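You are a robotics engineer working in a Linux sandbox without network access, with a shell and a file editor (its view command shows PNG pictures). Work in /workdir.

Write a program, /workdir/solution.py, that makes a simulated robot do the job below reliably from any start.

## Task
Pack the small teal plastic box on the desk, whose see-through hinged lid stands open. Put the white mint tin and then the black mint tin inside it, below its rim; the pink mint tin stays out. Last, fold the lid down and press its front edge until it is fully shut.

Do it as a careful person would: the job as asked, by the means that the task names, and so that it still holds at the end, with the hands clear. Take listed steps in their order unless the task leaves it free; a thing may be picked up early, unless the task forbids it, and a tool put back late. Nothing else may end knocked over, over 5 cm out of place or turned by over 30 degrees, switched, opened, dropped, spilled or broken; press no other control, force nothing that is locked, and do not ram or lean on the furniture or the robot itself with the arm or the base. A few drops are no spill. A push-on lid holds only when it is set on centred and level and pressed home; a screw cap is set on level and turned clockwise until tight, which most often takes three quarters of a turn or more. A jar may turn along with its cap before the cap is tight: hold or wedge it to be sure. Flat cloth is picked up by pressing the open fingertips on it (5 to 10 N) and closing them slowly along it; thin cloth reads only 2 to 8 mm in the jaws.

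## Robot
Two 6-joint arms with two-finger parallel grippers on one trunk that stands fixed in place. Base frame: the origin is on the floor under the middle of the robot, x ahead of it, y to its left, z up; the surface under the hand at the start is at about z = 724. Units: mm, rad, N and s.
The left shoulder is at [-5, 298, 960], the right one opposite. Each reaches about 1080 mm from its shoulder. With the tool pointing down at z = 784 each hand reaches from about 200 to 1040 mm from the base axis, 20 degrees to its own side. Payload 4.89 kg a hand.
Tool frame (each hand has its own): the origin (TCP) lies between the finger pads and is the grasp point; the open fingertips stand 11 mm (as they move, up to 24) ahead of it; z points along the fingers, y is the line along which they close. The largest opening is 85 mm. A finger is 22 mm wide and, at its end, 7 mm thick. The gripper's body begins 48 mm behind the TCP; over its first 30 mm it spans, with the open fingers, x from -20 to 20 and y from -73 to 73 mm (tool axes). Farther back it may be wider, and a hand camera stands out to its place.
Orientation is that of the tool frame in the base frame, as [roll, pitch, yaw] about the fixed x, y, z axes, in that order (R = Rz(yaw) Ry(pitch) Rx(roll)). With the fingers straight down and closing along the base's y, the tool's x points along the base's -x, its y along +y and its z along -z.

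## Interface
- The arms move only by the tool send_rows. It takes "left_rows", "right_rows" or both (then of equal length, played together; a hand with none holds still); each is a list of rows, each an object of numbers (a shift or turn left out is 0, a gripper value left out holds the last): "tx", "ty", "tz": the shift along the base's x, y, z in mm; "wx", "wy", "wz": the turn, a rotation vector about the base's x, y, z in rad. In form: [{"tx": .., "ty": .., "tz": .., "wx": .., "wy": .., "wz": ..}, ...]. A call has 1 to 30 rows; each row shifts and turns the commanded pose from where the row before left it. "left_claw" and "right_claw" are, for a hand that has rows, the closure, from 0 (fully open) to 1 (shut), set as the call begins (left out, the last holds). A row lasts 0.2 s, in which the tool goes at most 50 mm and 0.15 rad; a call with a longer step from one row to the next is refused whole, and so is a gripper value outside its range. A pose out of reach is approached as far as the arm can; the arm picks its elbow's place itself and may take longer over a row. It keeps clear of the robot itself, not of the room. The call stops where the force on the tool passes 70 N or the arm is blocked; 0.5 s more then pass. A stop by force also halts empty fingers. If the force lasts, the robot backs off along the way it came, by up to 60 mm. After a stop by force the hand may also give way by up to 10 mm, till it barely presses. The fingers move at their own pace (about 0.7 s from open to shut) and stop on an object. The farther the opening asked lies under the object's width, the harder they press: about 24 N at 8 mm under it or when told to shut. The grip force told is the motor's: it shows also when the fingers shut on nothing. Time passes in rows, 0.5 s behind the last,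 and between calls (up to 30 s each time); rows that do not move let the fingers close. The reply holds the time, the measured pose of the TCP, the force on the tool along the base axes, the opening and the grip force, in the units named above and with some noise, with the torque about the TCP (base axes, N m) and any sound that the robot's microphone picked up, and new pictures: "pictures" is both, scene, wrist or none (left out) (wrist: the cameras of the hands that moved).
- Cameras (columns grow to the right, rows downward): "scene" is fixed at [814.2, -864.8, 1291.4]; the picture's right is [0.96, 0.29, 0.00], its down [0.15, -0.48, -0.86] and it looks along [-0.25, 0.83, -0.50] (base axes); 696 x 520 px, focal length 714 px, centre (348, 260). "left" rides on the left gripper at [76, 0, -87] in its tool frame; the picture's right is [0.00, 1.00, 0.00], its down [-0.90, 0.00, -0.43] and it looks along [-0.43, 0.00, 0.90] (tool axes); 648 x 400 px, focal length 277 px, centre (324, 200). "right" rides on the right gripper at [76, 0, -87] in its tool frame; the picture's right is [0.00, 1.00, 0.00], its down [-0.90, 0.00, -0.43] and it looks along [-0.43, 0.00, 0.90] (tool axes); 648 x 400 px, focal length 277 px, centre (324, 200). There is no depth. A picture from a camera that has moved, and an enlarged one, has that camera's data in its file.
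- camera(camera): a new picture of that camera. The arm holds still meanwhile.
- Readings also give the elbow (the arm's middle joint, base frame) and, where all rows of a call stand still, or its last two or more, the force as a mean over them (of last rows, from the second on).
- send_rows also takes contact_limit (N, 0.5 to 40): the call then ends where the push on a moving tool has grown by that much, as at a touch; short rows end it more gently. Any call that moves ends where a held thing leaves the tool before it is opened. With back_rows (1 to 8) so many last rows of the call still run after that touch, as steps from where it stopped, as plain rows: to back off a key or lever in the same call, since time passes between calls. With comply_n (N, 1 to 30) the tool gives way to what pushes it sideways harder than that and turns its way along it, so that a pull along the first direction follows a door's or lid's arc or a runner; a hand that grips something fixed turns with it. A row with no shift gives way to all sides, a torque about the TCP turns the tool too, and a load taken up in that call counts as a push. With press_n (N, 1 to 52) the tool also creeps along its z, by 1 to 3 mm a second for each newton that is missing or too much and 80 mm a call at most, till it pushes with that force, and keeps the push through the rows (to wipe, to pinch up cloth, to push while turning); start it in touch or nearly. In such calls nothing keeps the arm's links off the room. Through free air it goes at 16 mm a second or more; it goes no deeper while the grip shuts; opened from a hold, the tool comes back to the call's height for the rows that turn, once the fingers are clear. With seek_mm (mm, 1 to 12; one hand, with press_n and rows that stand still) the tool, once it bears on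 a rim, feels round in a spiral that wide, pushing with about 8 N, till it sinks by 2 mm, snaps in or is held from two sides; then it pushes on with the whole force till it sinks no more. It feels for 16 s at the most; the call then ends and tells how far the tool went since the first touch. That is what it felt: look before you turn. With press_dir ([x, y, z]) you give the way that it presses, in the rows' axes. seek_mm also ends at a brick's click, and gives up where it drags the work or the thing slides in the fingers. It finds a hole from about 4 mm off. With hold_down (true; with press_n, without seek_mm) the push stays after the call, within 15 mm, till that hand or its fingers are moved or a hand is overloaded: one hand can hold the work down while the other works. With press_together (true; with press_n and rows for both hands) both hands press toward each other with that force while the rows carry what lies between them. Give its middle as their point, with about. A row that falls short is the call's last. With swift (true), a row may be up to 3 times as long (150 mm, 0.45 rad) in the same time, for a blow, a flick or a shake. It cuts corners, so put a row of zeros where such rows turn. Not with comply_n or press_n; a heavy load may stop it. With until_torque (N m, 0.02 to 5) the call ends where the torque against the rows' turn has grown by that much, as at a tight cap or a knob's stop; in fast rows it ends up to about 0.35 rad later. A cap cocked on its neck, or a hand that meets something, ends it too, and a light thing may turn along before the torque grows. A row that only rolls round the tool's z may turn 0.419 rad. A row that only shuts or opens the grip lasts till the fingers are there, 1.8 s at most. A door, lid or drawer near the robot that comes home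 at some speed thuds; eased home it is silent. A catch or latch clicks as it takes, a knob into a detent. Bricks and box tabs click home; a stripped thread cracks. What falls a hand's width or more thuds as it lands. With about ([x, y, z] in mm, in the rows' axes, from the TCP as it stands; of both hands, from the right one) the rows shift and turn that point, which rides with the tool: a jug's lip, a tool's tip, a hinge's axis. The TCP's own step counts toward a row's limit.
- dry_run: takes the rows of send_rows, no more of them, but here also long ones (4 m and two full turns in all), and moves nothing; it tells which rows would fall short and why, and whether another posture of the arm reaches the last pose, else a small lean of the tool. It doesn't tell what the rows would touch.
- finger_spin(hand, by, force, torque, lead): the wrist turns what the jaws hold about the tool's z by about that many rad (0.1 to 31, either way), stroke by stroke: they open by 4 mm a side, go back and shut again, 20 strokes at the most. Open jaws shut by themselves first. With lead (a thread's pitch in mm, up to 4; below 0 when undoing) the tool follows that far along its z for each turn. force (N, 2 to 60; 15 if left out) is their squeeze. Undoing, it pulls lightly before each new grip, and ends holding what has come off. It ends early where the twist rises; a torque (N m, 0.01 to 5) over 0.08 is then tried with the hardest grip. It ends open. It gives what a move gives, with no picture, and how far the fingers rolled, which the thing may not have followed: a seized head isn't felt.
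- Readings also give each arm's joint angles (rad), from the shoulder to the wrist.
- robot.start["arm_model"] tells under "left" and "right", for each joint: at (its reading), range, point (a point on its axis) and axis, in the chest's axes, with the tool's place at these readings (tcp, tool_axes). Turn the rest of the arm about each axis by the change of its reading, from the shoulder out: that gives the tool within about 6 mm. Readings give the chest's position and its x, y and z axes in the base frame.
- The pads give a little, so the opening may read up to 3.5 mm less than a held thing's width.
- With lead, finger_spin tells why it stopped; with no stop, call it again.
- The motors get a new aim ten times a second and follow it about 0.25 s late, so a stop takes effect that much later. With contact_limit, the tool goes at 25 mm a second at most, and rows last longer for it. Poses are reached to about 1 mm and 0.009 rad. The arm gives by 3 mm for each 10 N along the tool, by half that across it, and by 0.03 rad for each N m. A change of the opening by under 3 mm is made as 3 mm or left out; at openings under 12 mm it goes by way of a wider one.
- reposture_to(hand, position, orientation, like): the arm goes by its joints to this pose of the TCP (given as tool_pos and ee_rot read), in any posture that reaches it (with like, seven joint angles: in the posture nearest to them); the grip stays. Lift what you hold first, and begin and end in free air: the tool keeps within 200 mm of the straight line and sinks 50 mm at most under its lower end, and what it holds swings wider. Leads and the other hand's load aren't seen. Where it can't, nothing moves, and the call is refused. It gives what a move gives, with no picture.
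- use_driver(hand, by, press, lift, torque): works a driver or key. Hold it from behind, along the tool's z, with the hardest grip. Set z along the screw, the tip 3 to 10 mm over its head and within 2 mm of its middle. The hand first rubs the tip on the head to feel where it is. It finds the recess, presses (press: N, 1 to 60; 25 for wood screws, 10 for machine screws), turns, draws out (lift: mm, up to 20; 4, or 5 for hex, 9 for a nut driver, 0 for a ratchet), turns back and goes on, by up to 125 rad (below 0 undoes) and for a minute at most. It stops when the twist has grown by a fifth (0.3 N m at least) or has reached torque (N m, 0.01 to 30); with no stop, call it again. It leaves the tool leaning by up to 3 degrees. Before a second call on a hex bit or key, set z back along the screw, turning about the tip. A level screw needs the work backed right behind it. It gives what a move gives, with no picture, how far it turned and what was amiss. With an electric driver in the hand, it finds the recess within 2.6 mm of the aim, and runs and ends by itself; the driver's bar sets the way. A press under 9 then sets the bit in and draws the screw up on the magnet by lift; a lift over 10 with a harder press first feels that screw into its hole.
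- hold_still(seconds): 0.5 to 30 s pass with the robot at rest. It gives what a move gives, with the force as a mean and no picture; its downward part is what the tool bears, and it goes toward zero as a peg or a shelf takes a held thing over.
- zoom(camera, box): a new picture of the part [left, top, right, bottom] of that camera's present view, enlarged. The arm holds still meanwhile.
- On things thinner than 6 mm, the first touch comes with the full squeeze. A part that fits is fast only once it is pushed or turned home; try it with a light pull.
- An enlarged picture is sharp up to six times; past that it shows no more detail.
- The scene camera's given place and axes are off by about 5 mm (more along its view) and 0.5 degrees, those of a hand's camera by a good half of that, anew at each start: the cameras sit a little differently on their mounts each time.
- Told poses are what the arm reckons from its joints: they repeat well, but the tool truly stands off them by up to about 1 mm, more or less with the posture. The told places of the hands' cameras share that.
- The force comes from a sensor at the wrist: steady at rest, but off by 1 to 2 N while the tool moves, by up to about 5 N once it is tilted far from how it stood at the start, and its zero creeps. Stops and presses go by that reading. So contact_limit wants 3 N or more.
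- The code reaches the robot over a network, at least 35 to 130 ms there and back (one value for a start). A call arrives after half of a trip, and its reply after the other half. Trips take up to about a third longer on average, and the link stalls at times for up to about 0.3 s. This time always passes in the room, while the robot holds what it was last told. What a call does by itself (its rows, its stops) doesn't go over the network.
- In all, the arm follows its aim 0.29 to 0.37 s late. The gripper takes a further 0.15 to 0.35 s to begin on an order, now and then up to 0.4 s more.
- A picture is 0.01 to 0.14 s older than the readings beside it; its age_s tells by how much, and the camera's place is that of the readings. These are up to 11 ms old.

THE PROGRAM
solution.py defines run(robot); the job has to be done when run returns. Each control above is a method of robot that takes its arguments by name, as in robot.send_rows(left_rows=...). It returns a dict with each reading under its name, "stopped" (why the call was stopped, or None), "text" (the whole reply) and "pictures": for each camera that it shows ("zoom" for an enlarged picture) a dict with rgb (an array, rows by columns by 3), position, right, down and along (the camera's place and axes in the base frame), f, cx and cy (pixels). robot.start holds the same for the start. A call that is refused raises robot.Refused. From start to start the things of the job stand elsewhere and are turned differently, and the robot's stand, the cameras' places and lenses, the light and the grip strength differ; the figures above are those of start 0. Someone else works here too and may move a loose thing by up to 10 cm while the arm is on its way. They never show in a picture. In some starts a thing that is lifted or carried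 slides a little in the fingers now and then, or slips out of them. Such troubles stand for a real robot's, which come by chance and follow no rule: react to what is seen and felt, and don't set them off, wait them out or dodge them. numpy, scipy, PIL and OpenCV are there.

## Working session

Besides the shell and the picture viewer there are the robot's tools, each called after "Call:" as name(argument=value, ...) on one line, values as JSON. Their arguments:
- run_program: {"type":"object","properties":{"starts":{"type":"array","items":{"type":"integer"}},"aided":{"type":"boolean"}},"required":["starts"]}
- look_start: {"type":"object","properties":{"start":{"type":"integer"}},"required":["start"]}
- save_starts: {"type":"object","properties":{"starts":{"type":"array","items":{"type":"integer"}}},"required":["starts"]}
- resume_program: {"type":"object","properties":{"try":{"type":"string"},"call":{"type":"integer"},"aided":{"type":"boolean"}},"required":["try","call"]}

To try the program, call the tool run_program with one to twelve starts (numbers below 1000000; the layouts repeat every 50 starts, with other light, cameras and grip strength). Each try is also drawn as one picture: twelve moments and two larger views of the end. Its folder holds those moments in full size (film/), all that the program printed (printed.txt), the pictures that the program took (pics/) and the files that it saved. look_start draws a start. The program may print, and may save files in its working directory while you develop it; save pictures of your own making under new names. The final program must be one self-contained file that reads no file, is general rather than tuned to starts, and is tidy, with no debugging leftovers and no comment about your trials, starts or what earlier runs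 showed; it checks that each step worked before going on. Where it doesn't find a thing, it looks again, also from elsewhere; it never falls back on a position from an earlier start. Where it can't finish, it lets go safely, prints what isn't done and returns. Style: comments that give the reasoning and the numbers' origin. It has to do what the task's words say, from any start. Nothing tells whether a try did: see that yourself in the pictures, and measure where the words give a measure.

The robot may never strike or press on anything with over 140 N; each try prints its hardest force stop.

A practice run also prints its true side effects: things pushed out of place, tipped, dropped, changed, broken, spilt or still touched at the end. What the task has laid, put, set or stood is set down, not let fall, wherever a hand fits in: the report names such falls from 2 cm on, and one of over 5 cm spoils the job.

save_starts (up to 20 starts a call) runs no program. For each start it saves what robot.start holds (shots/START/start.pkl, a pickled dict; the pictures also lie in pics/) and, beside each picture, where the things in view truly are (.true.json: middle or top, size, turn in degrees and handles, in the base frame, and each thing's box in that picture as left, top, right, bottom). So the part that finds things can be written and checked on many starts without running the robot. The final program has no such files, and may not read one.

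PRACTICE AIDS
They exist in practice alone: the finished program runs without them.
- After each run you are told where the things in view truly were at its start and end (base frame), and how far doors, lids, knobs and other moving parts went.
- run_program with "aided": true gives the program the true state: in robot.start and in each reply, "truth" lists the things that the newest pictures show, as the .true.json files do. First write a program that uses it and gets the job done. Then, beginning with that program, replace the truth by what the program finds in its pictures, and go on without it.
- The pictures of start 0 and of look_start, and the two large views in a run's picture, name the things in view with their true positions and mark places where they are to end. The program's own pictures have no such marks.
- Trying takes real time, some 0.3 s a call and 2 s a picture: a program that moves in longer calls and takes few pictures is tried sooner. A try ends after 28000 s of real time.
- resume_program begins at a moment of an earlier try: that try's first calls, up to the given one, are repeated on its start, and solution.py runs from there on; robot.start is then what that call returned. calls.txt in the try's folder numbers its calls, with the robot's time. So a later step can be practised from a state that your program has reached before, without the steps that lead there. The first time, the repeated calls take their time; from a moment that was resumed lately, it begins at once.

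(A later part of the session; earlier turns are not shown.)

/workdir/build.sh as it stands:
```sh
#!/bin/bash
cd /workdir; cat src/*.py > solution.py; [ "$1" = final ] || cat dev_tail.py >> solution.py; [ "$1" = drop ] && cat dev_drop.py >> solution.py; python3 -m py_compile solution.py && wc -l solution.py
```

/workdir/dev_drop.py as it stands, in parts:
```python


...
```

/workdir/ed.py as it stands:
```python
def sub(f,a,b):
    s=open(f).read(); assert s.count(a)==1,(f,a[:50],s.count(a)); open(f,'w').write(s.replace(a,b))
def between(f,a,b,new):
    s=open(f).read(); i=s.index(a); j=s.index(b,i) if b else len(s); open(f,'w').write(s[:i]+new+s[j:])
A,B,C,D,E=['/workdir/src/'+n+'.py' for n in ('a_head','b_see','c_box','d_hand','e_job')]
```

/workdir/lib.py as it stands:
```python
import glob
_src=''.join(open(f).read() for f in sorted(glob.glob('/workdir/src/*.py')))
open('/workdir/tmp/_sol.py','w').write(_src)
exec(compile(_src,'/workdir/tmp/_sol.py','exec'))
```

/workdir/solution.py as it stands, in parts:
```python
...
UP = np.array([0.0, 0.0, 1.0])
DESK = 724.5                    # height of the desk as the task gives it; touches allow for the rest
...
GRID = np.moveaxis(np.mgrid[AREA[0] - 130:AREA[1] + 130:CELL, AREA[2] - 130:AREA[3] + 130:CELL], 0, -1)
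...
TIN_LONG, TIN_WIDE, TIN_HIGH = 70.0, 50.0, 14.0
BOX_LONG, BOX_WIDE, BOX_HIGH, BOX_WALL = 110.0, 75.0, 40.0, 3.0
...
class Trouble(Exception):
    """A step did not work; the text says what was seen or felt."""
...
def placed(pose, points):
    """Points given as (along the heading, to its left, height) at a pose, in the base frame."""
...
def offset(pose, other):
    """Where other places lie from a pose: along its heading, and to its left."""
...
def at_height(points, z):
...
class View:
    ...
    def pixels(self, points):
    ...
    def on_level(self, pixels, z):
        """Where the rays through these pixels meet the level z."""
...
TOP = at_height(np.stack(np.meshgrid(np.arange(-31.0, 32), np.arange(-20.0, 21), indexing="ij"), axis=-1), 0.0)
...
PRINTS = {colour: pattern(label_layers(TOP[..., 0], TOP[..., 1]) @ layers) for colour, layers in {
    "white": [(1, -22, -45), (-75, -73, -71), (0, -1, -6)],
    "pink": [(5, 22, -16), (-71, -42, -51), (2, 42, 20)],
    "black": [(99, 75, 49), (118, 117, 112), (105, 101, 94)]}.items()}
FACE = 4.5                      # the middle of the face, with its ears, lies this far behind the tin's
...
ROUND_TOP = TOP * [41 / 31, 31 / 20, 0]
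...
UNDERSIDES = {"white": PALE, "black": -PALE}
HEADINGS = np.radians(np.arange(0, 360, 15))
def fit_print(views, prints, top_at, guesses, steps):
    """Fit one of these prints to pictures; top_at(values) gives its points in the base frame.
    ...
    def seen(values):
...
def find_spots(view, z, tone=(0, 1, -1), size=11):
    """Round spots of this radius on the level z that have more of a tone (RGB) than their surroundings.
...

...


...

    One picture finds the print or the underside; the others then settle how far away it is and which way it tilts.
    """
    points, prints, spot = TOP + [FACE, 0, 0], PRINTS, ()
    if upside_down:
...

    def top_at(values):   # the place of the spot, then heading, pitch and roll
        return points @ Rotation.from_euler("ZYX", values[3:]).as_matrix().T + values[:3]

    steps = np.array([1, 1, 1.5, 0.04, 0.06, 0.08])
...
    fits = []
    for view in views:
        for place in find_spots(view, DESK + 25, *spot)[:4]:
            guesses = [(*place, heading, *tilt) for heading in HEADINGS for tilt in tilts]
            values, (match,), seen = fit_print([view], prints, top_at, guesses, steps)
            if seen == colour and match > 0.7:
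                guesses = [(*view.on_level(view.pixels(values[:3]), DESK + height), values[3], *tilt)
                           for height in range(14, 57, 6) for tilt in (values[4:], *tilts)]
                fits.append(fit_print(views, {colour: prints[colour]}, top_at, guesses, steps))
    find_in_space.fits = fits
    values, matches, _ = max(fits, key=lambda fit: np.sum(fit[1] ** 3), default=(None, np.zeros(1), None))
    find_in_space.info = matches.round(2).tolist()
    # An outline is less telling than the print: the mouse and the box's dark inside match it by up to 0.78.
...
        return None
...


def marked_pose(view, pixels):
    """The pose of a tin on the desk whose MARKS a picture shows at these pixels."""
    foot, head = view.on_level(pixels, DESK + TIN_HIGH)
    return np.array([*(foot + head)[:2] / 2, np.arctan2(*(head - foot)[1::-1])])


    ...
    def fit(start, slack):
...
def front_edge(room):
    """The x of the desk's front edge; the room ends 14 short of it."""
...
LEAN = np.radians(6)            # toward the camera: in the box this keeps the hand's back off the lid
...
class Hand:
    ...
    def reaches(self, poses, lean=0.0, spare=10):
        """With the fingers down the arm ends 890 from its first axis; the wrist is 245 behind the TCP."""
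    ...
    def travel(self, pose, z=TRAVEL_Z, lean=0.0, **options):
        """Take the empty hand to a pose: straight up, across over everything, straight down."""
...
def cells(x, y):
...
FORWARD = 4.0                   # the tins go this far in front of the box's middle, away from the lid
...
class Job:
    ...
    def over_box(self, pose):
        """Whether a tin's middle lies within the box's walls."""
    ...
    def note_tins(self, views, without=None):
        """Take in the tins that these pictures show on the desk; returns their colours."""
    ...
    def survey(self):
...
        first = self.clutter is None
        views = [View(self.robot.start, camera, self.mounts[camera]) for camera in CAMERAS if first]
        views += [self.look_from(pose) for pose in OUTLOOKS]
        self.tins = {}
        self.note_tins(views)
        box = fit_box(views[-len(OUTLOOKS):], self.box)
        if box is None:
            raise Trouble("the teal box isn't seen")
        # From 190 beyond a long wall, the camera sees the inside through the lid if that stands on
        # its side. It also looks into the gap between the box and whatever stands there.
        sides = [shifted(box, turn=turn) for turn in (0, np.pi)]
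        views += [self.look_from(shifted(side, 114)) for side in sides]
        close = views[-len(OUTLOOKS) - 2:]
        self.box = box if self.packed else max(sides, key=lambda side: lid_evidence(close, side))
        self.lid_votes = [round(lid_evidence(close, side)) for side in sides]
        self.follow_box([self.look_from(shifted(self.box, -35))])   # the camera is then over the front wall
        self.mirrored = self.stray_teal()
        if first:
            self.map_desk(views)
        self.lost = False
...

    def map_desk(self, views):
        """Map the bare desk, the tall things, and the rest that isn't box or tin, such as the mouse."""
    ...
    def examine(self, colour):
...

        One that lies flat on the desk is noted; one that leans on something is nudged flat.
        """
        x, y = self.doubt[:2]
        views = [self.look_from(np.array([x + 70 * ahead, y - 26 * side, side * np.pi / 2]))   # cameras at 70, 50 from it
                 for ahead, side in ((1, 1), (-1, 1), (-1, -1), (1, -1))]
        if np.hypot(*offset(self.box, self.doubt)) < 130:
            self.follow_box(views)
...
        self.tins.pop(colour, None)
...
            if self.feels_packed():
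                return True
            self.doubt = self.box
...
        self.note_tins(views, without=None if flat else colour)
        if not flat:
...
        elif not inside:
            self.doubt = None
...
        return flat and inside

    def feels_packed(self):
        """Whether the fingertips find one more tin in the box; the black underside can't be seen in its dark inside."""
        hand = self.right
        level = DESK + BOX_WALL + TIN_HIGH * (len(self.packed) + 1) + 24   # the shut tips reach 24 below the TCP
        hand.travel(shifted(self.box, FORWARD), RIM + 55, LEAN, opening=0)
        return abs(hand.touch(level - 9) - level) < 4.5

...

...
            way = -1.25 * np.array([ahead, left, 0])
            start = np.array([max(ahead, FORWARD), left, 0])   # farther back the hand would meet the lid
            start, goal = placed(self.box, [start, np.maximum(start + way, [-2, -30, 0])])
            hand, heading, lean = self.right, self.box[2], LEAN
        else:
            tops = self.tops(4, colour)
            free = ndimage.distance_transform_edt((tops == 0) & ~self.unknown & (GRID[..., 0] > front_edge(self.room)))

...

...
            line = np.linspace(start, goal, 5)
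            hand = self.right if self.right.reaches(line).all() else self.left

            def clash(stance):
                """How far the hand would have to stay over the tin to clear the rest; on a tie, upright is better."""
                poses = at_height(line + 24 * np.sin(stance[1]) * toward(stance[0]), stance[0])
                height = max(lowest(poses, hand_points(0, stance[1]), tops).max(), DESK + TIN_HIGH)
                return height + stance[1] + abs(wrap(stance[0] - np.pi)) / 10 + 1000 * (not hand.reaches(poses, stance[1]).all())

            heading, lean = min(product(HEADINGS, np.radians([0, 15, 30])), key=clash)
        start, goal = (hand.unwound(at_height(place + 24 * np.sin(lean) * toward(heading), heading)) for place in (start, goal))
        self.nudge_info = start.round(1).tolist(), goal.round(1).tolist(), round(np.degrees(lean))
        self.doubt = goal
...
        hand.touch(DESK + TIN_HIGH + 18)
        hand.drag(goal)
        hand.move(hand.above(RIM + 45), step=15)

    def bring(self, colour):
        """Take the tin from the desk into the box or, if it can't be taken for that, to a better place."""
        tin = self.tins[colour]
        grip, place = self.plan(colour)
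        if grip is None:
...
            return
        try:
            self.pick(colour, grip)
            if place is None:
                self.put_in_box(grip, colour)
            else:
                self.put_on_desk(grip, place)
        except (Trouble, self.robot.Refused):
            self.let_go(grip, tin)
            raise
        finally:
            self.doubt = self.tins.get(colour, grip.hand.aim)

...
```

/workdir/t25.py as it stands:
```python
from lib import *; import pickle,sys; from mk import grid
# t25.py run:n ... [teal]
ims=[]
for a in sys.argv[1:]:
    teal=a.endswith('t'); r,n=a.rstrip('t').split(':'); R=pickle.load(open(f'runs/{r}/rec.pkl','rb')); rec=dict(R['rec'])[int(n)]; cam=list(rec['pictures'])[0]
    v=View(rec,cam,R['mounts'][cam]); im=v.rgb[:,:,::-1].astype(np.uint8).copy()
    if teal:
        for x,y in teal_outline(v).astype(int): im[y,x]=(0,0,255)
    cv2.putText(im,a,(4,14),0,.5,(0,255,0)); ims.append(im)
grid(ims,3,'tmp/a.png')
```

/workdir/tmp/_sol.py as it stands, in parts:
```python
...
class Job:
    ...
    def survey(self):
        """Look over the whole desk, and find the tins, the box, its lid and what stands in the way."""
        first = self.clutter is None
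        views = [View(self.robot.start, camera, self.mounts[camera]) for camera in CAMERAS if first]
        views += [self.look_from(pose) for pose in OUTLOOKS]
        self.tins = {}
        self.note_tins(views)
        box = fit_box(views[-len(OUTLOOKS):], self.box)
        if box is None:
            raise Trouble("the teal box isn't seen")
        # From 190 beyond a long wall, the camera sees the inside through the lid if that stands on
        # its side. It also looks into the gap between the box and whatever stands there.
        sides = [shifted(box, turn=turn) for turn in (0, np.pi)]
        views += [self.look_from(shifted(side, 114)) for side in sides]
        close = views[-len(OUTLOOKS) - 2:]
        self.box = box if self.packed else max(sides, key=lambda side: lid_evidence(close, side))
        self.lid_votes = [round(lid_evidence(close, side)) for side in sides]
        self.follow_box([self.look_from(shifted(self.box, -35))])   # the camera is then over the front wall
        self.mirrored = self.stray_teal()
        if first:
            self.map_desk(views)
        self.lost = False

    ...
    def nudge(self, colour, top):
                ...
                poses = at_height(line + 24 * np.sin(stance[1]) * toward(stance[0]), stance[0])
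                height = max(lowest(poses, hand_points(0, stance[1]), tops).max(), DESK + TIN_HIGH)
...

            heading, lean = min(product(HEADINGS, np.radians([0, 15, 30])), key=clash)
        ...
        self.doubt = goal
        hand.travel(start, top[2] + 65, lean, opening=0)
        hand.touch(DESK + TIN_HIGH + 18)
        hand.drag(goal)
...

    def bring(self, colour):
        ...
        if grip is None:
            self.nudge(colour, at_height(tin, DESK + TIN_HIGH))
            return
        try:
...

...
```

View /workdir/tmp/a.png

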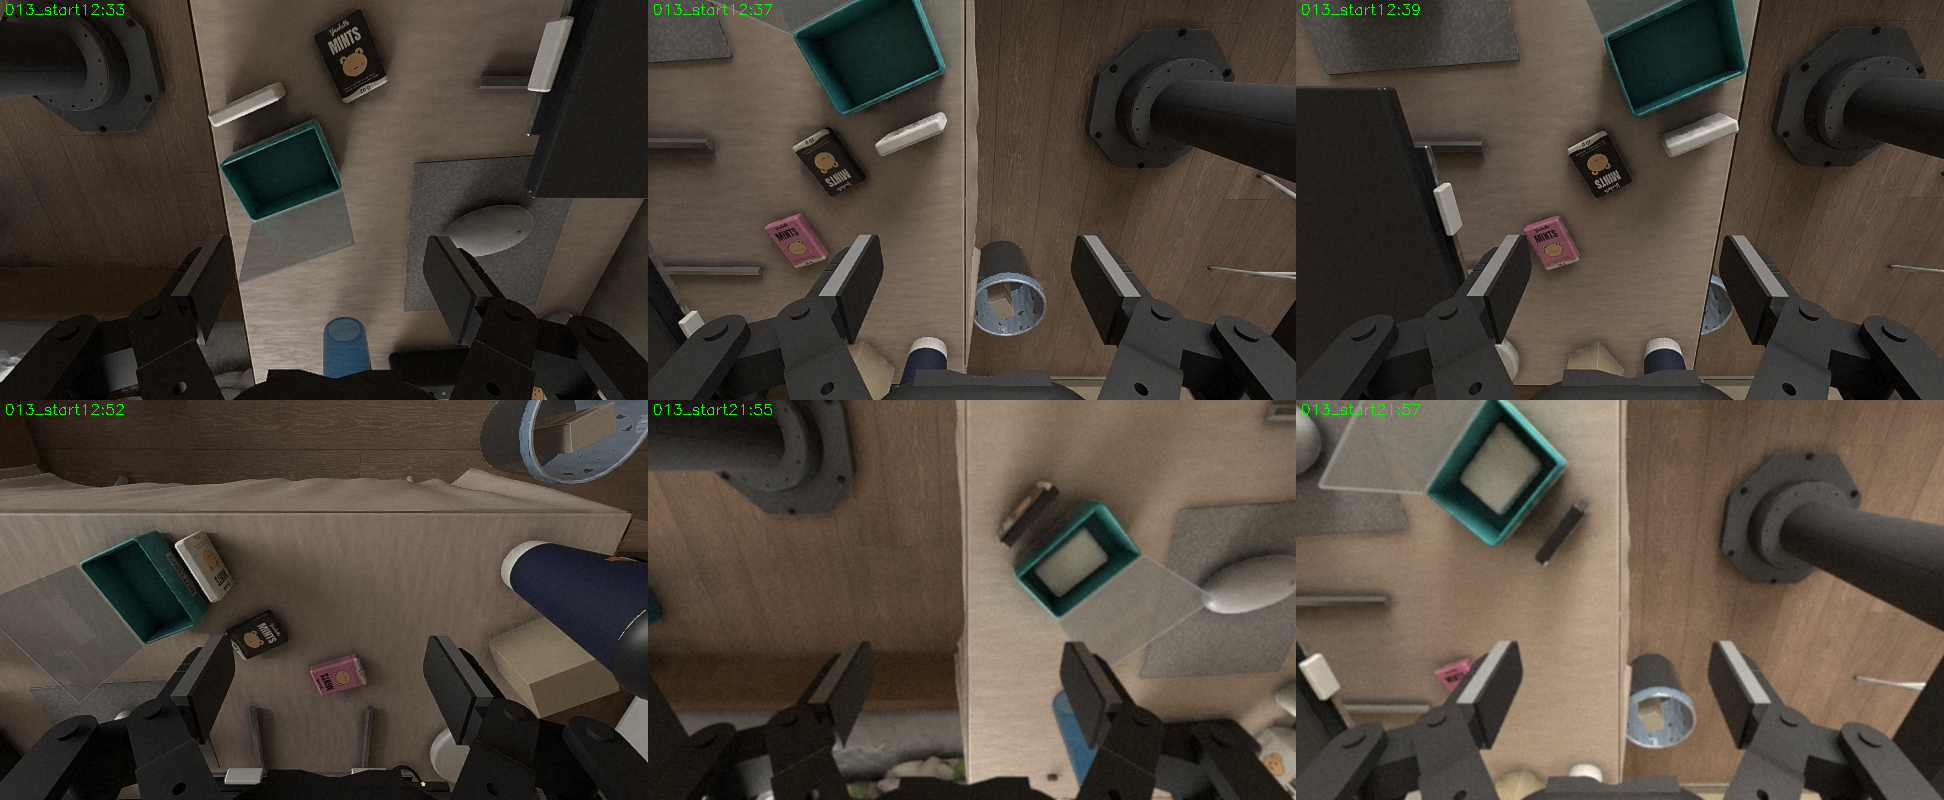

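```bash
cd /workdir && python3 - <<'EOF'
from ed import *
between(B,'def find_in_space','def marked_pose','''class Lie(NamedTuple):
    """How a tin lies in space; normal stands on the face that is seen."""
    middle: np.ndarray
    heading: float
    normal: np.ndarray
    upside_down: bool = False


def find_in_space(views, colour, upside_down=False):
    """The Lie of a tin, however it is tilted, or None.

    One picture finds the print or the underside; the others then settle how far away it is and which way it tilts.
    """
    points, prints, spot = TOP + [FACE, 0, 0], PRINTS, ()
    if upside_down:
        points, prints, spot = ROUND_TOP, UNDERSIDES, ((0, 0, 1 if colour == "white" else -1), 32)

    def top_at(values):   # the place of the spot, then heading, pitch and roll
        return points @ Rotation.from_euler("ZYX", values[3:]).as_matrix().T + values[:3]

    steps = np.array([1, 1, 1.5, 0.04, 0.06, 0.08])
    tilts = [(0, 0)] + [np.radians(angle) * axis for angle in (-90, -70, -50, -25, 25, 50, 70, 90) for axis in np.eye(2)]
    fits = []
    for view in views:
        for place in find_spots(view, DESK + 25, *spot)[:4]:
            guesses = [(*place, heading, *tilt) for heading in HEADINGS for tilt in tilts]
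            values, (match,), seen = fit_print([view], prints, top_at, guesses, steps)
            if seen == colour and match > 0.7:
                guesses = [(*view.on_level(view.pixels(values[:3]), DESK + height), values[3], *tilt)
                           for height in range(14, 57, 6) for tilt in (values[4:], *tilts)]
                fits.append(fit_print(views, {colour: prints[colour]}, top_at, guesses, steps))
    find_in_space.fits = fits
    values, matches, _ = max(fits, key=lambda fit: np.sum(fit[1] ** 3), default=(None, np.zeros(1), None))
    find_in_space.info = matches.round(2).tolist()
    # An outline is less telling than the print: the mouse and the box's dark inside match it by up to 0.78.
    if (np.median(matches) < 0.82) if upside_down else (matches.max() < 0.75):
        return None
    top, normal = top_at(values).mean(axis=(0, 1)), Rotation.from_euler("ZYX", values[3:]).apply(UP)
    normal *= np.sign(normal @ (views[np.argmax(matches)].position - top))   # the fit can't tell the print from its mirror image
    return Lie(top - TIN_HIGH / 2 * normal, values[3], normal, upside_down)


''')
between(E,"        self.tins.pop(colour, None)\n        found =","    def feels_packed",'''        # The print of a tin that stands on its edge, or lies far off, only shows in the survey's pictures.
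        lie = (find_in_space(views, colour) or find_in_space(views, colour, upside_down=True)
               or find_in_space(self.survey(), colour))
        self.tins.pop(colour, None)
        if lie is None:
            if self.feels_packed():
                return True
            self.doubt = self.box
            raise Trouble(f"the {colour} tin isn't seen")
        self.examine_info = lie.middle.round(1).tolist(), offset(self.box, lie.middle).round().tolist(), round(np.degrees(np.arccos(lie.normal[2]))), find_in_space.info
        inside, self.tumbled = self.over_box(lie.middle), lie.upside_down
        level = DESK + TIN_HIGH / 2 + inside * (BOX_WALL + TIN_HIGH * len(self.packed))
        # An end on another tin makes 12 degrees and 7 mm. The print gives the tilt to 7 degrees, an outline to 12.
        flat = lie.normal[2] > np.cos(np.radians(16 if self.tumbled else 9)) and lie.middle[2] < level + 4.5
        self.note_tins(views, without=None if flat else colour)
        if not flat:
            self.nudge(colour, lie)
        elif not inside:
            self.doubt = None
            self.tins.setdefault(colour, at_height(lie.middle, lie.heading))
        return flat and inside

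''')
sub(E,'''        self.lost = False

    def map_desk''','''        self.lost = False
        return close

    def map_desk''')
sub(E,'''"""Look over the whole desk, and find the tins, the box, its lid and what stands in the way."""''','''"""Look over the whole desk, and find the tins, the box, its lid and what stands in the way. Returns the views."""''')
between(E,"    def nudge(","            def clash",'''    def nudge(self, colour, lie):
        """Press the shut fingertips on a tin and drag it: over the box to its middle, else to where there is room."""
        if self.over_box(lie.middle):
            ahead, left = offset(self.box, lie.middle)
            way = -1.25 * np.array([ahead, left, 0])
            start = np.array([max(ahead, FORWARD), left, 0])   # farther back the hand would meet the lid
            start, goal = placed(self.box, [start, np.maximum(start + way, [-2, -30, 0])])
            hand, heading, lean = self.right, self.box[2], LEAN
        else:
            tops = self.tops(4, colour)
            free = ndimage.distance_transform_edt((tops == 0) & ~self.unknown & (GRID[..., 0] > front_edge(self.room)))

            def worth(way):
                """The room along a way; a tin on its edge only topples across its faces."""
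                return sum(free[cells(*(lie.middle + far * way)[:2])] for far in (30, 60, 80)) * (0.3 + abs(way @ lie.normal))

            way = max(map(toward, HEADINGS), key=worth)
            start, goal = lie.middle, lie.middle + 60 * way
            line = np.linspace(start, goal, 5)
            hand = self.right if self.right.reaches(line).all() else self.left

''')
sub(E,"hand.travel(start, top[2] + 65, lean, opening=0)","hand.travel(start, lie.middle[2] + 72, lean, opening=0)")
sub(E,"self.nudge(colour, at_height(tin, DESK + TIN_HIGH))","self.nudge(colour, Lie(at_height(tin, DESK + TIN_HIGH / 2), tin[2], UP))")
EOF
./build.sh drop; python3 -m pyflakes solution.py 2>/dev/null | head
```

```text
1196 solution.py
```

Call:
run_program(starts=[21,12,31,37,39,1], aided=true)

```text
start 21: the program ran to its end; ended at 973 s after 482 calls; force stops 0; side effects: none; picture: runs/014_start21/film.png
truly, at the start (base frame, mm): mint tin middle [664.0, 138.0, 732.0], turned -38.0 degrees; buttons box middle [714.0, -169.0, 745.0], turned -135.0 degrees; mint tin middle [635.0, 33.0, 732.0], turned 126.0 degrees; buttons box lid middle [746.0, -201.0, 808.0], turned to 100.0 degrees (shut 0.0, open 110.0); cup lid middle [660.0, 320.0, 894.0], turned 180.0 degrees; takeaway cup middle [660.0, 320.0, 805.0], turned 180.0 degrees; bottle cap middle [760.0, -400.0, 876.0], turned 180.0 degrees; small card box middle [770.0, 350.0, 767.0], turned -150.0 degrees; mint tin middle [820.0, 100.0, 732.0], turned -160.0 degrees; drinking bottle middle [760.0, -400.0, 806.0], turned 180.0 degrees; laptop lid middle [986.0, 60.0, 859.0], turned to -0.0 degrees (shut 0.0, open 115.0); laptop middle [987.0, 60.0, 848.0], turned -90.0 degrees; laptop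 stand middle [979.0, 60.0, 789.0], turned -90.0 degrees; desk lamp power button middle [935.0, 335.0, 746.0], slid to -0.0 (shut 0.0, open 2.0)
truly, at the end (base frame, mm): mint tin middle [719.0, -162.0, 754.0], turned 142.0 degrees; buttons box middle [714.0, -169.0, 745.0], turned -135.0 degrees; mint tin middle [635.0, 33.0, 732.0], turned 126.0 degrees; buttons box lid middle [746.0, -201.0, 808.0], turned to 100.0 degrees (shut 0.0, open 110.0); bottle cap middle [760.0, -400.0, 876.0], turned 180.0 degrees; drinking bottle middle [760.0, -400.0, 806.0], turned 180.0 degrees; computer mouse middle [930.0, -200.0, 746.0], turned -160.0 degrees; cup lid middle [660.0, 320.0, 894.0], turned 180.0 degrees; mouse mat middle [940.0, -230.0, 726.0], turned -176.0 degrees; mint tin middle [820.0, 100.0, 732.0], turned -160.0 degrees; takeaway cup middle [660.0, 320.0, 805.0], turned 180.0 degrees; laptop lid middle [986.0, 60.0, 859.0], turned to -0.0 degrees (shut 0.0, open 115.0); laptop middle [987.0, 60.0, 848.0], turned -90.0 degrees; laptop stand middle [979.0, 60.0, 789.0], turned -90.0 degrees; portable speaker middle [930.0, -465.0, 754.0], turned -175.0 degrees; portable speaker power button middle [990.0, -460.0, 786.0], slid to -0.0 (shut 0.0, open 2.0)
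truly, parts that move: buttons box lid turns from 0 (shut) to 110 (open) degrees: 100 at the start, 100 to 100 on the way, 100 at the end; laptop lid turns from 0 (shut) to 115 (open) degrees: -0 at the start, -0 to -0 on the way, -0 at the end; desk lamp power button slides from 0 (shut) to 2 (open) mm: -0 at the start, -0 to -0 on the way, -0 at the end; portable speaker volume dial turns from 0 (shut) to 180 (open) degrees: 0 at the start, 0 to 0 on the way, 0 at the end; hair clip jaw turns from 0 (shut) to 30 (open) degrees: -0 at the start, -0 to -0 on the way, -0 at the end; portable speaker power button slides from 0 (shut) to 2 (open) mm: -0 at the start, -0 to -0 on the way, -0 at the end
Trying again: the tin slipped out of the fingers
Trying again: the white tin isn't seen
Trying again: the white tin isn't seen
Trying again: the white tin isn't seen
Trying again: the white tin isn't seen
Trying again: the white tin isn't seen
Trying again: the white tin isn't seen
Trying again: the white tin isn't seen
Trying again: the white tin isn't seen
Trying again: the white tin isn't seen
Trying again: the white tin isn't seen
Trying again: the white tin isn't seen
Trying again: the white tin isn't seen
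Trying again: the white tin isn't seen
Trying again: the white tin isn't seen
Trying again: the white tin isn't seen
Not done: the white tin could not be put into the box. In the box: no tin. The lid isn't shut.

start 12: the program ran to its end; ended at 1037 s after 523 calls; force stops 0; side effects: none; picture: runs/014_start12/film.png
truly, at the start (base frame, mm): mint tin middle [693.0, 190.0, 732.0], turned 29.0 degrees; buttons box middle [732.0, -121.0, 745.0], turned -158.0 degrees; mint tin middle [804.0, -9.0, 732.0], turned 27.0 degrees; buttons box lid middle [749.0, -163.0, 808.0], turned to 100.0 degrees (shut 0.0, open 110.0); cup lid middle [710.0, 320.0, 894.0], turned 180.0 degrees; bottle cap middle [810.0, -400.0, 876.0], turned 180.0 degrees; takeaway cup middle [710.0, 320.0, 805.0], turned 180.0 degrees; drinking bottle middle [810.0, -400.0, 806.0], turned 180.0 degrees; small card box middle [820.0, 350.0, 767.0], turned -150.0 degrees
truly, at the end (base frame, mm): 
truly, parts that move: buttons box lid turns from 0 (shut) to 110 (open) degrees: 100 at the start, 100 to 100 on the way, 100 at the end; hair clip jaw turns from 0 (shut) to 30 (open) degrees: -0 at the start, -0 to -0 on the way, -0 at the end; portable speaker volume dial turns from 0 (shut) to 180 (open) degrees: 0 at the start, 0 to 0 on the way, 0 at the end; portable speaker power button slides from 0 (shut) to 2 (open) mm: -0 at the start, -0 to -0 on the way, -0 at the end; laptop lid turns from 0 (shut) to 115 (open) degrees: -0 at the start, -0 to -0 on the way, -0 at the end; desk lamp power button slides from 0 (shut) to 2 (open) mm: -0 at the start, -0 to -0 on the way, -0 at the end
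Trying again: the tin slipped out of the fingers
Trying again: the tin slipped out of the fingers
Trying again: the black tin isn't seen
Trying again: the black tin isn't seen
Trying again: the black tin isn't seen
Trying again: the black tin isn't seen
Trying again: the black tin isn't seen
Trying again: the black tin isn't seen
Trying again: the black tin isn't seen
Trying again: the black tin isn't seen
Trying again: the black tin isn't seen
Trying again: the black tin isn't seen
Trying again: the black tin isn't seen
Trying again: the black tin isn't seen
Trying again: the black tin isn't seen
Trying again: the black tin isn't seen
Trying again: the black tin isn't seen
Not done: the black tin could not be put into the box. In the box: white. The lid isn't shut.

start 31: the program ran to its end; ended at 259 s after 126 calls; force stops 0; side effects: none; picture: runs/014_start31/film.png
truly, at the start (base frame, mm): mint tin middle [644.0, 80.0, 732.0], turned 70.0 degrees; buttons box middle [791.0, -180.0, 745.0], turned 93.0 degrees; mint tin middle [694.0, -201.0, 732.0], turned 75.0 degrees; buttons box lid middle [746.0, -183.0, 808.0], turned to 100.0 degrees (shut 0.0, open 110.0); cup lid middle [660.0, 270.0, 894.0], turned 180.0 degrees; takeaway cup middle [660.0, 270.0, 805.0], turned 180.0 degrees; bottle cap middle [760.0, -450.0, 876.0], turned 180.0 degrees; drinking bottle middle [760.0, -450.0, 806.0], turned 180.0 degrees; small card box middle [770.0, 300.0, 767.0], turned -150.0 degrees; mint tin middle [820.0, 50.0, 732.0], turned -160.0 degrees; desk lamp head middle [950.0, 285.0, 1045.0], turned to 48.0 degrees (shut 0.0, open 60.0); portable speaker volume dial middle [890.0, -519.0, 796.0], turned to 0.0 degrees (shut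 0.0, open 180.0)
truly, at the end (base frame, mm): mint tin middle [795.0, -180.0, 736.0], turned -177.0 degrees; buttons box middle [792.0, -180.0, 745.0], turned 93.0 degrees; mint tin middle [799.0, -184.0, 750.0], turned -175.0 degrees; buttons box lid middle [796.0, -180.0, 767.0], turned to -0.0 degrees (shut 0.0, open 110.0); computer mouse middle [930.0, -250.0, 746.0], turned -160.0 degrees; laptop lid middle [986.0, 10.0, 859.0], turned to -0.0 degrees (shut 0.0, open 115.0); mouse mat middle [940.0, -280.0, 726.0], turned -176.0 degrees; laptop middle [987.0, 10.0, 848.0], turned -90.0 degrees; bottle cap middle [760.0, -450.0, 876.0], turned 180.0 degrees; laptop stand middle [979.0, 10.0, 789.0], turned -90.0 degrees; mint tin middle [820.0, 50.0, 732.0], turned -160.0 degrees; cup lid middle [660.0, 270.0, 894.0], turned 180.0 degrees; takeaway cup middle [660.0, 270.0, 805.0], turned 180.0 degrees; lens rinse bottle middle [1090.0, -430.0, 807.0], turned -100.0 degrees; portable speaker middle [930.0, -515.0, 754.0], turned -175.0 degrees
truly, parts that move: buttons box lid turns from 0 (shut) to 110 (open) degrees: 100 at the start, -0 to 100 on the way, -0 at the end; desk lamp head turns from 0 (shut) to 60 (open) degrees: 48 at the start, 48 to 48 on the way, 48 at the end; portable speaker volume dial turns from 0 (shut) to 180 (open) degrees: 0 at the start, 0 to 0 on the way, 0 at the end; portable speaker power button slides from 0 (shut) to 2 (open) mm: -0 at the start, -0 to -0 on the way, -0 at the end; hair clip jaw turns from 0 (shut) to 30 (open) degrees: -0 at the start, -0 to -0 on the way, -0 at the end; laptop lid turns from 0 (shut) to 115 (open) degrees: -0 at the start, -0 to -0 on the way, -0 at the end; desk lamp power button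 slides from 0 (shut) to 2 (open) mm: -0 at the start, -0 to -0 on the way, -0 at the end
Trying again: stopped in row 13 (right hand): the held thing left the tool; the commanded pose is now the measured one
Trying again: the tin slipped out of the fingers
Done: both tins are in the box and its lid is shut.

start 37: the program ran to its end; ended at 343 s after 160 calls; force stops 0; side effects: buttons box was pushed out of place; picture: runs/014_start37/film.png
truly, at the start (base frame, mm): mint tin middle [702.0, 127.0, 732.0], turned -107.0 degrees; buttons box middle [718.0, -330.0, 745.0], turned 140.0 degrees; mint tin middle [724.0, 6.0, 732.0], turned 86.0 degrees; buttons box lid middle [689.0, -364.0, 808.0], turned to 100.0 degrees (shut 0.0, open 110.0); bottle cap middle [760.0, -450.0, 876.0], turned 180.0 degrees; cup lid middle [660.0, 270.0, 894.0], turned 180.0 degrees; drinking bottle middle [760.0, -450.0, 806.0], turned 180.0 degrees; takeaway cup middle [660.0, 270.0, 805.0], turned 180.0 degrees; portable speaker volume dial middle [890.0, -518.0, 796.0], turned to 0.0 degrees (shut 0.0, open 180.0); mint tin middle [820.0, 50.0, 732.0], turned -160.0 degrees
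truly, at the end (base frame, mm): mint tin middle [688.0, -371.0, 736.0], turned -135.0 degrees; buttons box middle [685.0, -374.0, 745.0], turned 135.0 degrees; mint tin middle [687.0, -373.0, 750.0], turned 45.0 degrees; buttons box lid middle [688.0, -371.0, 767.0], turned to -0.0 degrees (shut 0.0, open 110.0); bottle cap middle [760.0, -450.0, 876.0], turned 180.0 degrees; drinking bottle middle [760.0, -450.0, 806.0], turned 180.0 degrees; portable speaker volume dial middle [890.0, -518.0, 796.0], turned to 0.0 degrees (shut 0.0, open 180.0); computer mouse middle [931.0, -250.0, 746.0], turned -160.0 degrees; cup lid middle [660.0, 270.0, 894.0], turned 180.0 degrees; mouse mat middle [941.0, -280.0, 726.0], turned -176.0 degrees; portable speaker middle [930.0, -515.0, 754.0], turned -175.0 degrees; portable speaker power button middle [990.0, -510.0, 786.0], slid to -0.0 (shut 0.0, open 2.0); takeaway cup middle [660.0, 270.0, 805.0], turned 180.0 degrees; lens rinse bottle middle [1090.0, -430.0, 807.0], turned -100.0 degrees
truly, parts that move: buttons box lid turns from 0 (shut) to 110 (open) degrees: 100 at the start, -0 to 100 on the way, -0 at the end; portable speaker volume dial turns from 0 (shut) to 180 (open) degrees: 0 at the start, 0 to 0 on the way, 0 at the end; portable speaker power button slides from 0 (shut) to 2 (open) mm: -0 at the start, -0 to -0 on the way, -0 at the end; laptop lid turns from 0 (shut) to 115 (open) degrees: -0 at the start, -0 to -0 on the way, -0 at the end; hair clip jaw turns from 0 (shut) to 30 (open) degrees: -0 at the start, -0 to -0 on the way, -0 at the end; desk lamp power button slides from 0 (shut) to 2 (open) mm: -0 at the start, -0 to -0 on the way, -0 at the end
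Trying again: the tin slipped out of the fingers
Trying again: stopped in row 7 (right hand): the held thing left the tool; the commanded pose is now the measured one
Trying again: the black tin lies elsewhere than thought
Trying again: stopped in row 5 (right hand): the held thing left the tool; the commanded pose is now the measured one
Done: both tins are in the box and its lid is shut.

start 39: the program ran to its end; ended at 504 s after 269 calls; force stops 0; side effects: none; picture: runs/014_start39/film.png
truly, at the start (base frame, mm): mint tin middle [828.0, -43.0, 732.0], turned -96.0 degrees; buttons box middle [736.0, -336.0, 745.0], turned -150.0 degrees; mint tin middle [840.0, -141.0, 732.0], turned -29.0 degrees; buttons box lid middle [759.0, -375.0, 808.0], turned to 100.0 degrees (shut 0.0, open 110.0); cup lid middle [710.0, 270.0, 894.0], turned 180.0 degrees; takeaway cup middle [710.0, 270.0, 805.0], turned 180.0 degrees; bottle cap middle [810.0, -450.0, 876.0], turned 180.0 degrees; drinking bottle middle [810.0, -450.0, 806.0], turned 180.0 degrees; small card box middle [820.0, 300.0, 767.0], turned -150.0 degrees; mint tin middle [870.0, 50.0, 732.0], turned -160.0 degrees
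truly, at the end (base frame, mm): mint tin middle [828.0, -43.0, 732.0], turned -96.0 degrees; buttons box middle [736.0, -336.0, 745.0], turned -150.0 degrees; mint tin middle [840.0, -141.0, 732.0], turned -29.0 degrees; buttons box lid middle [759.0, -375.0, 808.0], turned to 100.0 degrees (shut 0.0, open 110.0); laptop lid middle [1036.0, 10.0, 859.0], turned to -0.0 degrees (shut 0.0, open 115.0); mint tin middle [870.0, 50.0, 732.0], turned -160.0 degrees; laptop middle [1037.0, 10.0, 848.0], turned -90.0 degrees; laptop stand middle [1029.0, 10.0, 789.0], turned -90.0 degrees; computer mouse middle [980.0, -250.0, 746.0], turned -160.0 degrees; cup lid middle [710.0, 270.0, 894.0], turned 180.0 degrees; takeaway cup middle [710.0, 270.0, 805.0], turned 180.0 degrees; mouse mat middle [990.0, -280.0, 726.0], turned -176.0 degrees; small card box middle [820.0, 300.0, 767.0], turned -150.0 degrees; desk lamp power button middle [985.0, 285.0, 746.0], slid to -0.0 (shut 0.0, open 2.0); laptop cord middle [1122.0, 188.0, 769.0]; desk lamp middle [1030.0, 285.0, 912.0], turned -90.0 degrees
truly, parts that move: buttons box lid turns from 0 (shut) to 110 (open) degrees: 100 at the start, 100 to 100 on the way, 100 at the end; portable speaker volume dial turns from 0 (shut) to 180 (open) degrees: 0 at the start, 0 to 0 on the way, 0 at the end; portable speaker power button slides from 0 (shut) to 2 (open) mm: -0 at the start, -0 to -0 on the way, -0 at the end; hair clip jaw turns from 0 (shut) to 30 (open) degrees: -0 at the start, -0 to -0 on the way, -0 at the end; laptop lid turns from 0 (shut) to 115 (open) degrees: -0 at the start, -0 to -0 on the way, -0 at the end; desk lamp power button slides from 0 (shut) to 2 (open) mm: -0 at the start, -0 to -0 on the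 way, -0 at the end
Trying again: the white tin is no longer where it lay
Trying again: the white tin is no longer where it lay
Trying again: the white tin is no longer where it lay
Trying again: the white tin is no longer where it lay
Trying again: the white tin is no longer where it lay
Trying again: the white tin is no longer where it lay
Trying again: the white tin is no longer where it lay
Trying again: the white tin is no longer where it lay
Trying again: the white tin is no longer where it lay
Trying again: the white tin is no longer where it lay
Trying again: the white tin is no longer where it lay
Trying again: the white tin is no longer where it lay
Trying again: the white tin is no longer where it lay
Trying again: the white tin is no longer where it lay
Trying again: the white tin is no longer where it lay
Trying again: the white tin is no longer where it lay
Not done: the white tin could not be put into the box. In the box: no tin. The lid isn't shut.

start 1: the program ran to its end; ended at 254 s after 126 calls; force stops 0; side effects: none; picture: runs/014_start1/film.png
truly, at the start (base frame, mm): mint tin middle [770.0, -140.0, 732.0], turned 56.0 degrees; buttons box middle [637.0, -379.0, 745.0], turned 11.0 degrees; mint tin middle [678.0, -226.0, 732.0], turned 19.0 degrees; buttons box lid middle [628.0, -335.0, 808.0], turned to 100.0 degrees (shut 0.0, open 110.0); bottle cap middle [760.0, -500.0, 876.0], turned 180.0 degrees; cup lid middle [660.0, 220.0, 894.0], turned 180.0 degrees; drinking bottle middle [760.0, -500.0, 806.0], turned 180.0 degrees; takeaway cup middle [660.0, 220.0, 805.0], turned 180.0 degrees; hair clip jaw middle [750.0, -680.0, 732.0], turned to -0.0 degrees (shut 0.0, open 30.0); mint tin middle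 [820.0, 0.0, 732.0], turned -160.0 degrees; portable speaker volume dial middle [890.0, -569.0, 796.0], turned to 0.0 degrees (shut 0.0, open 180.0)
truly, at the end (base frame, mm): mint tin middle [639.0, -382.0, 736.0], turned -79.0 degrees; buttons box middle [638.0, -378.0, 745.0], turned 11.0 degrees; mint tin middle [639.0, -382.0, 750.0], turned -78.0 degrees; buttons box lid middle [639.0, -382.0, 767.0], turned to -0.0 degrees (shut 0.0, open 110.0); bottle cap middle [760.0, -500.0, 876.0], turned 180.0 degrees; drinking bottle middle [760.0, -500.0, 806.0], turned 180.0 degrees; portable speaker volume dial middle [890.0, -569.0, 796.0], turned to 0.0 degrees (shut 0.0, open 180.0); computer mouse middle [930.0, -300.0, 746.0], turned -160.0 degrees; cup lid middle [660.0, 220.0, 894.0], turned 180.0 degrees; mouse mat middle [940.0, -330.0, 726.0], turned -176.0 degrees; portable speaker middle [930.0, -565.0, 754.0], turned -175.0 degrees; takeaway cup middle [660.0, 220.0, 805.0], turned 180.0 degrees; portable speaker power button middle [990.0, -560.0, 786.0], slid to -0.0 (shut 0.0, open 2.0)
truly, parts that move: buttons box lid turns from 0 (shut) to 110 (open) degrees: 100 at the start, -0 to 100 on the way, -0 at the end; hair clip jaw turns from 0 (shut) to 30 (open) degrees: -0 at the start, -0 to -0 on the way, -0 at the end; portable speaker volume dial turns from 0 (shut) to 180 (open) degrees: 0 at the start, 0 to 0 on the way, 0 at the end; portable speaker power button slides from 0 (shut) to 2 (open) mm: -0 at the start, -0 to -0 on the way, -0 at the end; laptop lid turns from 0 (shut) to 115 (open) degrees: -0 at the start, -0 to -0 on the way, -0 at the end; desk lamp power button slides from 0 (shut) to 2 (open) mm: -0 at the start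, -0 to -0 on the way, -0 at the end
Trying again: stopped in row 23 (right hand): the held thing left the tool; the commanded pose is now the measured one
Trying again: the tin slipped out of the fingers
Done: both tins are in the box and its lid is shut.
```

```bash
cd /workdir && python3 lg.py 014_start39 19 30 | cut -c1-170; echo; python3 lg.py 014_start37 0 999 | awk '/ cam /{match($0,/box\[[^ ]*/); b=substr($0,RSTART,RLENGTH); if(b!=p && b!=""){print $1, b}; if(b!="")p=b; next} /##|== exam|== nudge|!!|check_box/{print}' | cut -c1-150
```

```text
19 cam tin[828,-43,732]-96.0/0 box[736,-336,745]-150.0/0 tin[840,-141,732]-29.0/0 lid[759,-375,808]100.0/None
  == follow_box ([736.0,-336.2,120.1],[1.0,126.0,0.0])
20 cam tin[828,-43,732]-96.0/0 box[736,-336,745]-150.0/0 tin[840,-141,732]-29.0/0 lid[759,-375,808]100.0/None
  == survey (box,[736.0,-336.2,120.1],lid,[-122,84],((1.0),np.int64(126),(0.0)),{R: ([2.3,0.4,0.3],[0.29,-0.09,-0.24]),left: ([-0.4,-0.9,-1.1],[0.06,-0.08,-0.08]),scene: 
  == choose (white,None)
  == choose (white,(R,3.14,8.0,6.0,0.26))
  == free_place [750.0,6.0,0.0]
21 R 13 {R_claw: 0.34} t 40.6 [820.9,-42.6,824.3] [3.141,0.259,3.037] F [1.8,-0.4,0.9] w 56.4 0.0 j6 0.426
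22 cam tin[828,-43,732]-96.0/0 box[736,-336,745]-150.0/0 tin[840,-141,732]-29.0/0 lid[759,-375,808]100.0/None tin[870,50,732]-160.0/0
  == note_tins ({black,pink,white}
23 R 1 {} t 41.8 [819.9,-42.3,804.5] [3.139,0.267,3.045] F [1.0,-0.6,0.4] w 56.4 0.0 j6 0.417
24 R 17 {cl: 4.0} t 45.7 [820.1,-42.4,746.7] [-3.141,0.256,3.046] F [1.9,-0.1,0.4] w 56.4 0.1 j6 0.417 [STOP17force]
25 R 1 {} t 46.6 [820.2,-42.7,750.4] [3.141,0.258,3.045] F [0.9,0.2,0.2] w 55.9 0.1 j6 0.417
26 cam tin[828,-43,732]-96.0/0 box[736,-336,745]-150.0/0 tin[840,-141,732]-29.0/0 lid[759,-375,808]100.0/None tin[870,50,732]-160.0/0
  == check_box (np.int64(0),np.int64(0))
27 cam tin[828,-43,732]-96.0/0 box[736,-336,745]-150.0/0 tin[840,-141,732]-29.0/0 lid[759,-375,808]100.0/None tin[870,50,732]-160.0/0
  == note_tins (set(),{pink: [870.2,49.3,-70.1],black: [840.0,-141.0,60.9]}
28 R 5 {} t 48.6 [820.2,-42.7,949.3] [3.141,0.256,3.046] F [2.0,-0.2,-0.4] w 56.4 0.0 j6 0.417
29 R 12 {R_claw: 0.0} t 51.6 [865.6,-78.5,948.8] [-3.14,0.002,1.566] F [0.1,0.4,-0.9] w 85.2 0.3 j6 1.824
30 cam tin[828,-43,732]-96.0/0 box[736,-336,745]-150.0/0 tin[840,-141,732]-29.0/0 lid[759,-375,808]100.0/None tin[870,50,732]-160.0/0

3 box[718,-330,745]140.0/0
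  == check_box (np.int64(1),np.int64(0))
  ## dropped at [37.  0.] 794
  == nudge ([747.2,-291.5,1.0],[762.7,-233.6,1.0],30)
  == examine (white,False,False,([741.2,-301.9,771.6],[41.0,1.0],0,[0.89,0.89,0.89,0.88]))
47 box[684,-373,745]134.0/0
  == examine (white,False,False,([794.2,-220.9,731.8],[186.0,32.0],1,[0.9,0.9,0.89,0.9]))
  == check_box (np.int64(0),np.int64(0))
66 box[683,-373,745]135.0/0
  == examine (white,False,True,([714.2,-291.4,728.6],[80.0,37.0],8,[0.91,0.94,0.93,0.93]))
  == check_box (np.int64(0),np.int64(0))
  == examine (white,True,True,([685.4,-371.6,730.7],[3.0,-0.0],9,[0.86,0.92,0.93,0.91]))
  == check_box (np.int64(0),np.int64(0))
  == examine (black,False,False,([664.3,70.2,731.0],[297.0,331.0],1,[0.95,0.95,0.96,0.96]))
  == check_box (np.int64(0),np.int64(0))
  == examine (black,False,False,([665.3,67.2,731.2],[295.0,328.0],0,[0.95,0.95,0.95,0.96]))
  == check_box (np.int64(0),np.int64(0))
147 box[684,-374,745]135.0/0
  == examine (black,True,False,([686.3,-373.1,749.7],[3.0,-1.0],0,[0.95,0.95,0.95,0.95]))
```

```bash
cd /workdir && python3 lg.py 014_start12 30 130 | grep -E "##|== examine|== nudge|feels|!!" | cut -c1-150; python3 lg.py 014_start12 100 130 | grep cam | head -3 | cut -c1-150; python3 lg.py 014_start21 30 45 | grep "cam\|##" | head -3 | cut -c1-150; for s in 31 1; do echo "--- $s"; python3 lg.py 014_start$s 0 999 | grep -E "##|== examine|== nudge|feels|press_lid|choose" | cut -c1-130; done
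```

```text
  ## dropped at [61.  0.] 795
  == examine (white,False,False,([708.6,-59.1,729.9],[66.0,-1.0],5,[0.81,0.77,0.76,0.77]))
  == examine (white,True,False,([731.5,-117.8,735.1],[4.0,-0.0],1,[0.85,0.84,0.86,0.85]))
  ## dropped at [55. -0.] 795
  == feels_packed False
  !! examine the black tin isnt seen
100 cam 
105 cam 
107 cam 
  ## dropped at [32.  0.] 794
34 cam tin[718,-162,754]142.0/90 box[714,-169,745]-135.0/0 tin[635,33,732]126.0/0 lid[746,-201,808]100.0/None tin[820,100,732]-160.0/0
36 cam tin[718,-162,754]142.0/90 box[714,-169,745]-135.0/0 tin[635,33,732]126.0/0 lid[746,-201,808]100.0/None tin[820,100,732]-160.0/0
--- 31
  == choose (white,(R,1.57,0.0,11.0,0.1))
  == examine (white,False,False,([642.7,-122.0,731.3],[-145.0,66.0],2,[0.91,0.91,0.91,0.92]))
  == choose (white,(R,1.57,0.0,11.0,0.1))
  == examine (white,True,False,([793.8,-180.5,735.3],[4.0,0.0],2,[0.85,0.86,0.85,0.84]))
  == choose (black,None)
  == choose (black,(R,0.0,8.0,11.0,0.26))
  == examine (black,False,False,([669.9,-282.4,730.9],[-125.0,-96.0],1,[0.96,0.97,0.97,0.96]))
  == choose (black,(R,1.57,0.0,11.0,0.1))
  ## dropped at [ 19. -47.] 799
  == nudge ([813.8,-227.3,6.3],[788.8,-169.5,6.3],6)
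  == examine (black,False,False,([811.3,-227.4,770.3],[20.0,-47.0],0,[0.95,0.97,0.96,0.96]))
  == examine (black,True,False,([797.9,-184.3,748.9],[7.0,-4.0],1,[0.97,0.97,0.96,0.96]))
  == press_lid ((795.5),(792.7),True,26)
--- 1
  == choose (white,(R,1.57,0.0,11.0,0.1))
  == examine (white,False,False,([747.0,-336.9,732.7],[-21.0,115.0],3,[0.87,0.87,0.9,0.9]))
  == choose (white,(R,-1.57,0.0,11.0,0.1))
  == examine (white,True,False,([639.6,-382.2,733.5],[3.0,-0.0],1,[0.82,0.82,0.81,0.81]))
  == choose (black,(R,-1.57,0.0,11.0,0.1))
  ## dropped at [47.  0.] 796
  == nudge ([661.0,-444.9,3.1],[661.0,-504.9,3.1],0)
  == examine (black,False,False,([661.0,-444.9,749.4],[69.0,10.0],37,[0.93,0.95,0.95,0.94]))
  == examine (black,False,False,([660.5,-472.1,729.7],[97.0,5.0],2,[0.94,0.96,0.96,0.96]))
  == choose (black,(R,-1.57,0.0,6.0,0.1))
  == examine (black,True,False,([639.5,-382.0,748.6],[4.0,0.0],1,[0.95,0.95,0.95,0.96]))
  == press_lid ((796.8),(793.7),True,26)
```

```bash
cd /workdir && python3 lg.py 011_start37 0 999 | awk '/ cam /{match($0,/box\[[^ ]*/); b=substr($0,RSTART,RLENGTH); if(b!=p && b!=""){print $1, b}; if(b!="")p=b}'; python3 lg.py 014_start37 39 47 | cut -c1-170;  python3 lg.py 014_start12 58 104 | grep -v "R_claw: 0.0" | cut -c1-170 | sed -n '8,30p'; python3 t25.py 014_start39:27 014_start39:22 014_start21:34 014_start21:38 014_start12:100 014_start12:105
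```

```text
3 box[718,-330,745]140.0/0
49 box[695,-281,745]152.0/0
56 box[694,-291,745]142.0/0
39 cam tin[742,-301,772]-130.0/0 box[718,-330,745]140.0/0 tin[724,6,732]86.0/0 lid[689,-364,808]100.0/None
  == follow_box ([715.1,-333.5,49.3],[0.38,182.0,0.12])
  == note_tins ({black,pink}
40 R 30 {R_claw: 1.0} t 82.8 [748.1,-293.0,914.4] [-3.14,0.522,1.047] F [-0.6,-0.7,-1.2] w 0.0 21.5 j6 2.292
41 R 2 {R_claw: 1.0} t 84.0 [748.1,-292.5,843.5] [-3.14,0.522,1.049] F [-0.3,-1.1,-1.1] w 0.0 21.7 j6 2.292
42 R 22 {cl: 4.0} t 87.9 [747.5,-292.9,785.0] [-3.138,0.522,1.049] F [-0.7,-0.8,0.1] w 0.0 21.5 j6 2.29 [STOP17force]
43 R 30 {press_n: 6.0} t 94.7 [762.9,-234.7,750.6] [3.14,0.527,1.047] F [-2.1,-7.7,5.9] w 0.0 21.8 j6 2.367
44 R 4 {} t 96.3 [762.7,-232.9,805.9] [3.138,0.527,1.047] F [-0.8,-1.1,-2.3] w 0.0 21.7 j6 2.368
  == nudge ([747.2,-291.5,1.0],[762.7,-233.6,1.0],30)
  == examine (white,False,False,([741.2,-301.9,771.6],[41.0,1.0],0,[0.89,0.89,0.89,0.88]))
45 R 4 {} t 97.8 [762.8,-233.5,947.7] [-3.138,0.522,1.044] F [-0.2,-1.4,-2.0] w 0.0 21.1 j6 2.37
46 R 6 {R_claw: 0.0} t 99.8 [833.0,-258.8,948.8] [-3.138,0.0,1.567] F [-0.5,0.0,0.0] w 84.8 0.0 j6 1.609
47 cam tin[795,-220,732]-135.0/0 box[684,-373,745]134.0/0 tin[724,6,732]86.0/0 lid[653,-403,808]97.9/None
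64 cam tin[731,-118,736]-68.0/0 box[732,-121,745]-158.0/0 tin[804,-9,732]27.0/0 lid[749,-163,808]100.0/None tin[870,100,732]-160.0/0
  == note_tins ({black}
65 R 1 {} t 122.2 [804.1,-9.2,804.6] [-3.135,0.108,-2.646] F [0.6,0.0,-0.2] w 81.3 0.0 j6 -0.152
66 R 19 {cl: 4.0} t 126.7 [804.5,-9.3,738.2] [3.142,0.105,-2.646] F [0.4,0.5,0.8] w 81.7 0.3 j6 -0.154 [STOP19force]
67 R 1 {} t 127.6 [804.3,-9.2,743.4] [3.14,0.105,-2.646] F [-0.5,0.1,-0.4] w 81.3 0.1 j6 -0.154
68 cam tin[731,-118,736]-68.0/0 box[732,-121,745]-158.0/0 tin[804,-9,732]27.0/0 lid[749,-163,808]100.0/None tin[870,100,732]-160.0/0
  == check_box (np.int64(0),np.int64(0))
69 cam tin[731,-118,736]-68.0/0 box[732,-121,745]-158.0/0 tin[804,-9,732]27.0/0 lid[749,-163,808]100.0/None tin[870,100,732]-160.0/0
  == note_tins ({black}
70 R 3 {R_claw: 0.32} t 130.2 [804.3,-9.1,743.6] [3.142,0.107,-2.646] F [-0.2,0.2,-0.2] w 70.3 23.5 j6 -0.154
71 R 22 {} t 135.6 [710.1,-69.5,794.7] [3.141,0.101,1.979] F [0.0,0.1,-0.3] w 70.3 23.9 j6 1.508
  ## dropped at [55. -0.] 795
73 R 4 {} t 138.8 [710.6,-69.9,949.3] [3.14,0.101,1.979] F [0.5,0.4,-0.6] w 85.1 0.0 j6 1.508
75 cam 
77 cam 
79 cam 
81 cam 
  == follow_box ([732.7,-120.8,111.9],[0.89,419.0,0.0])
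83 cam 
85 cam 
87 cam 
89 cam 
91 cam 
```

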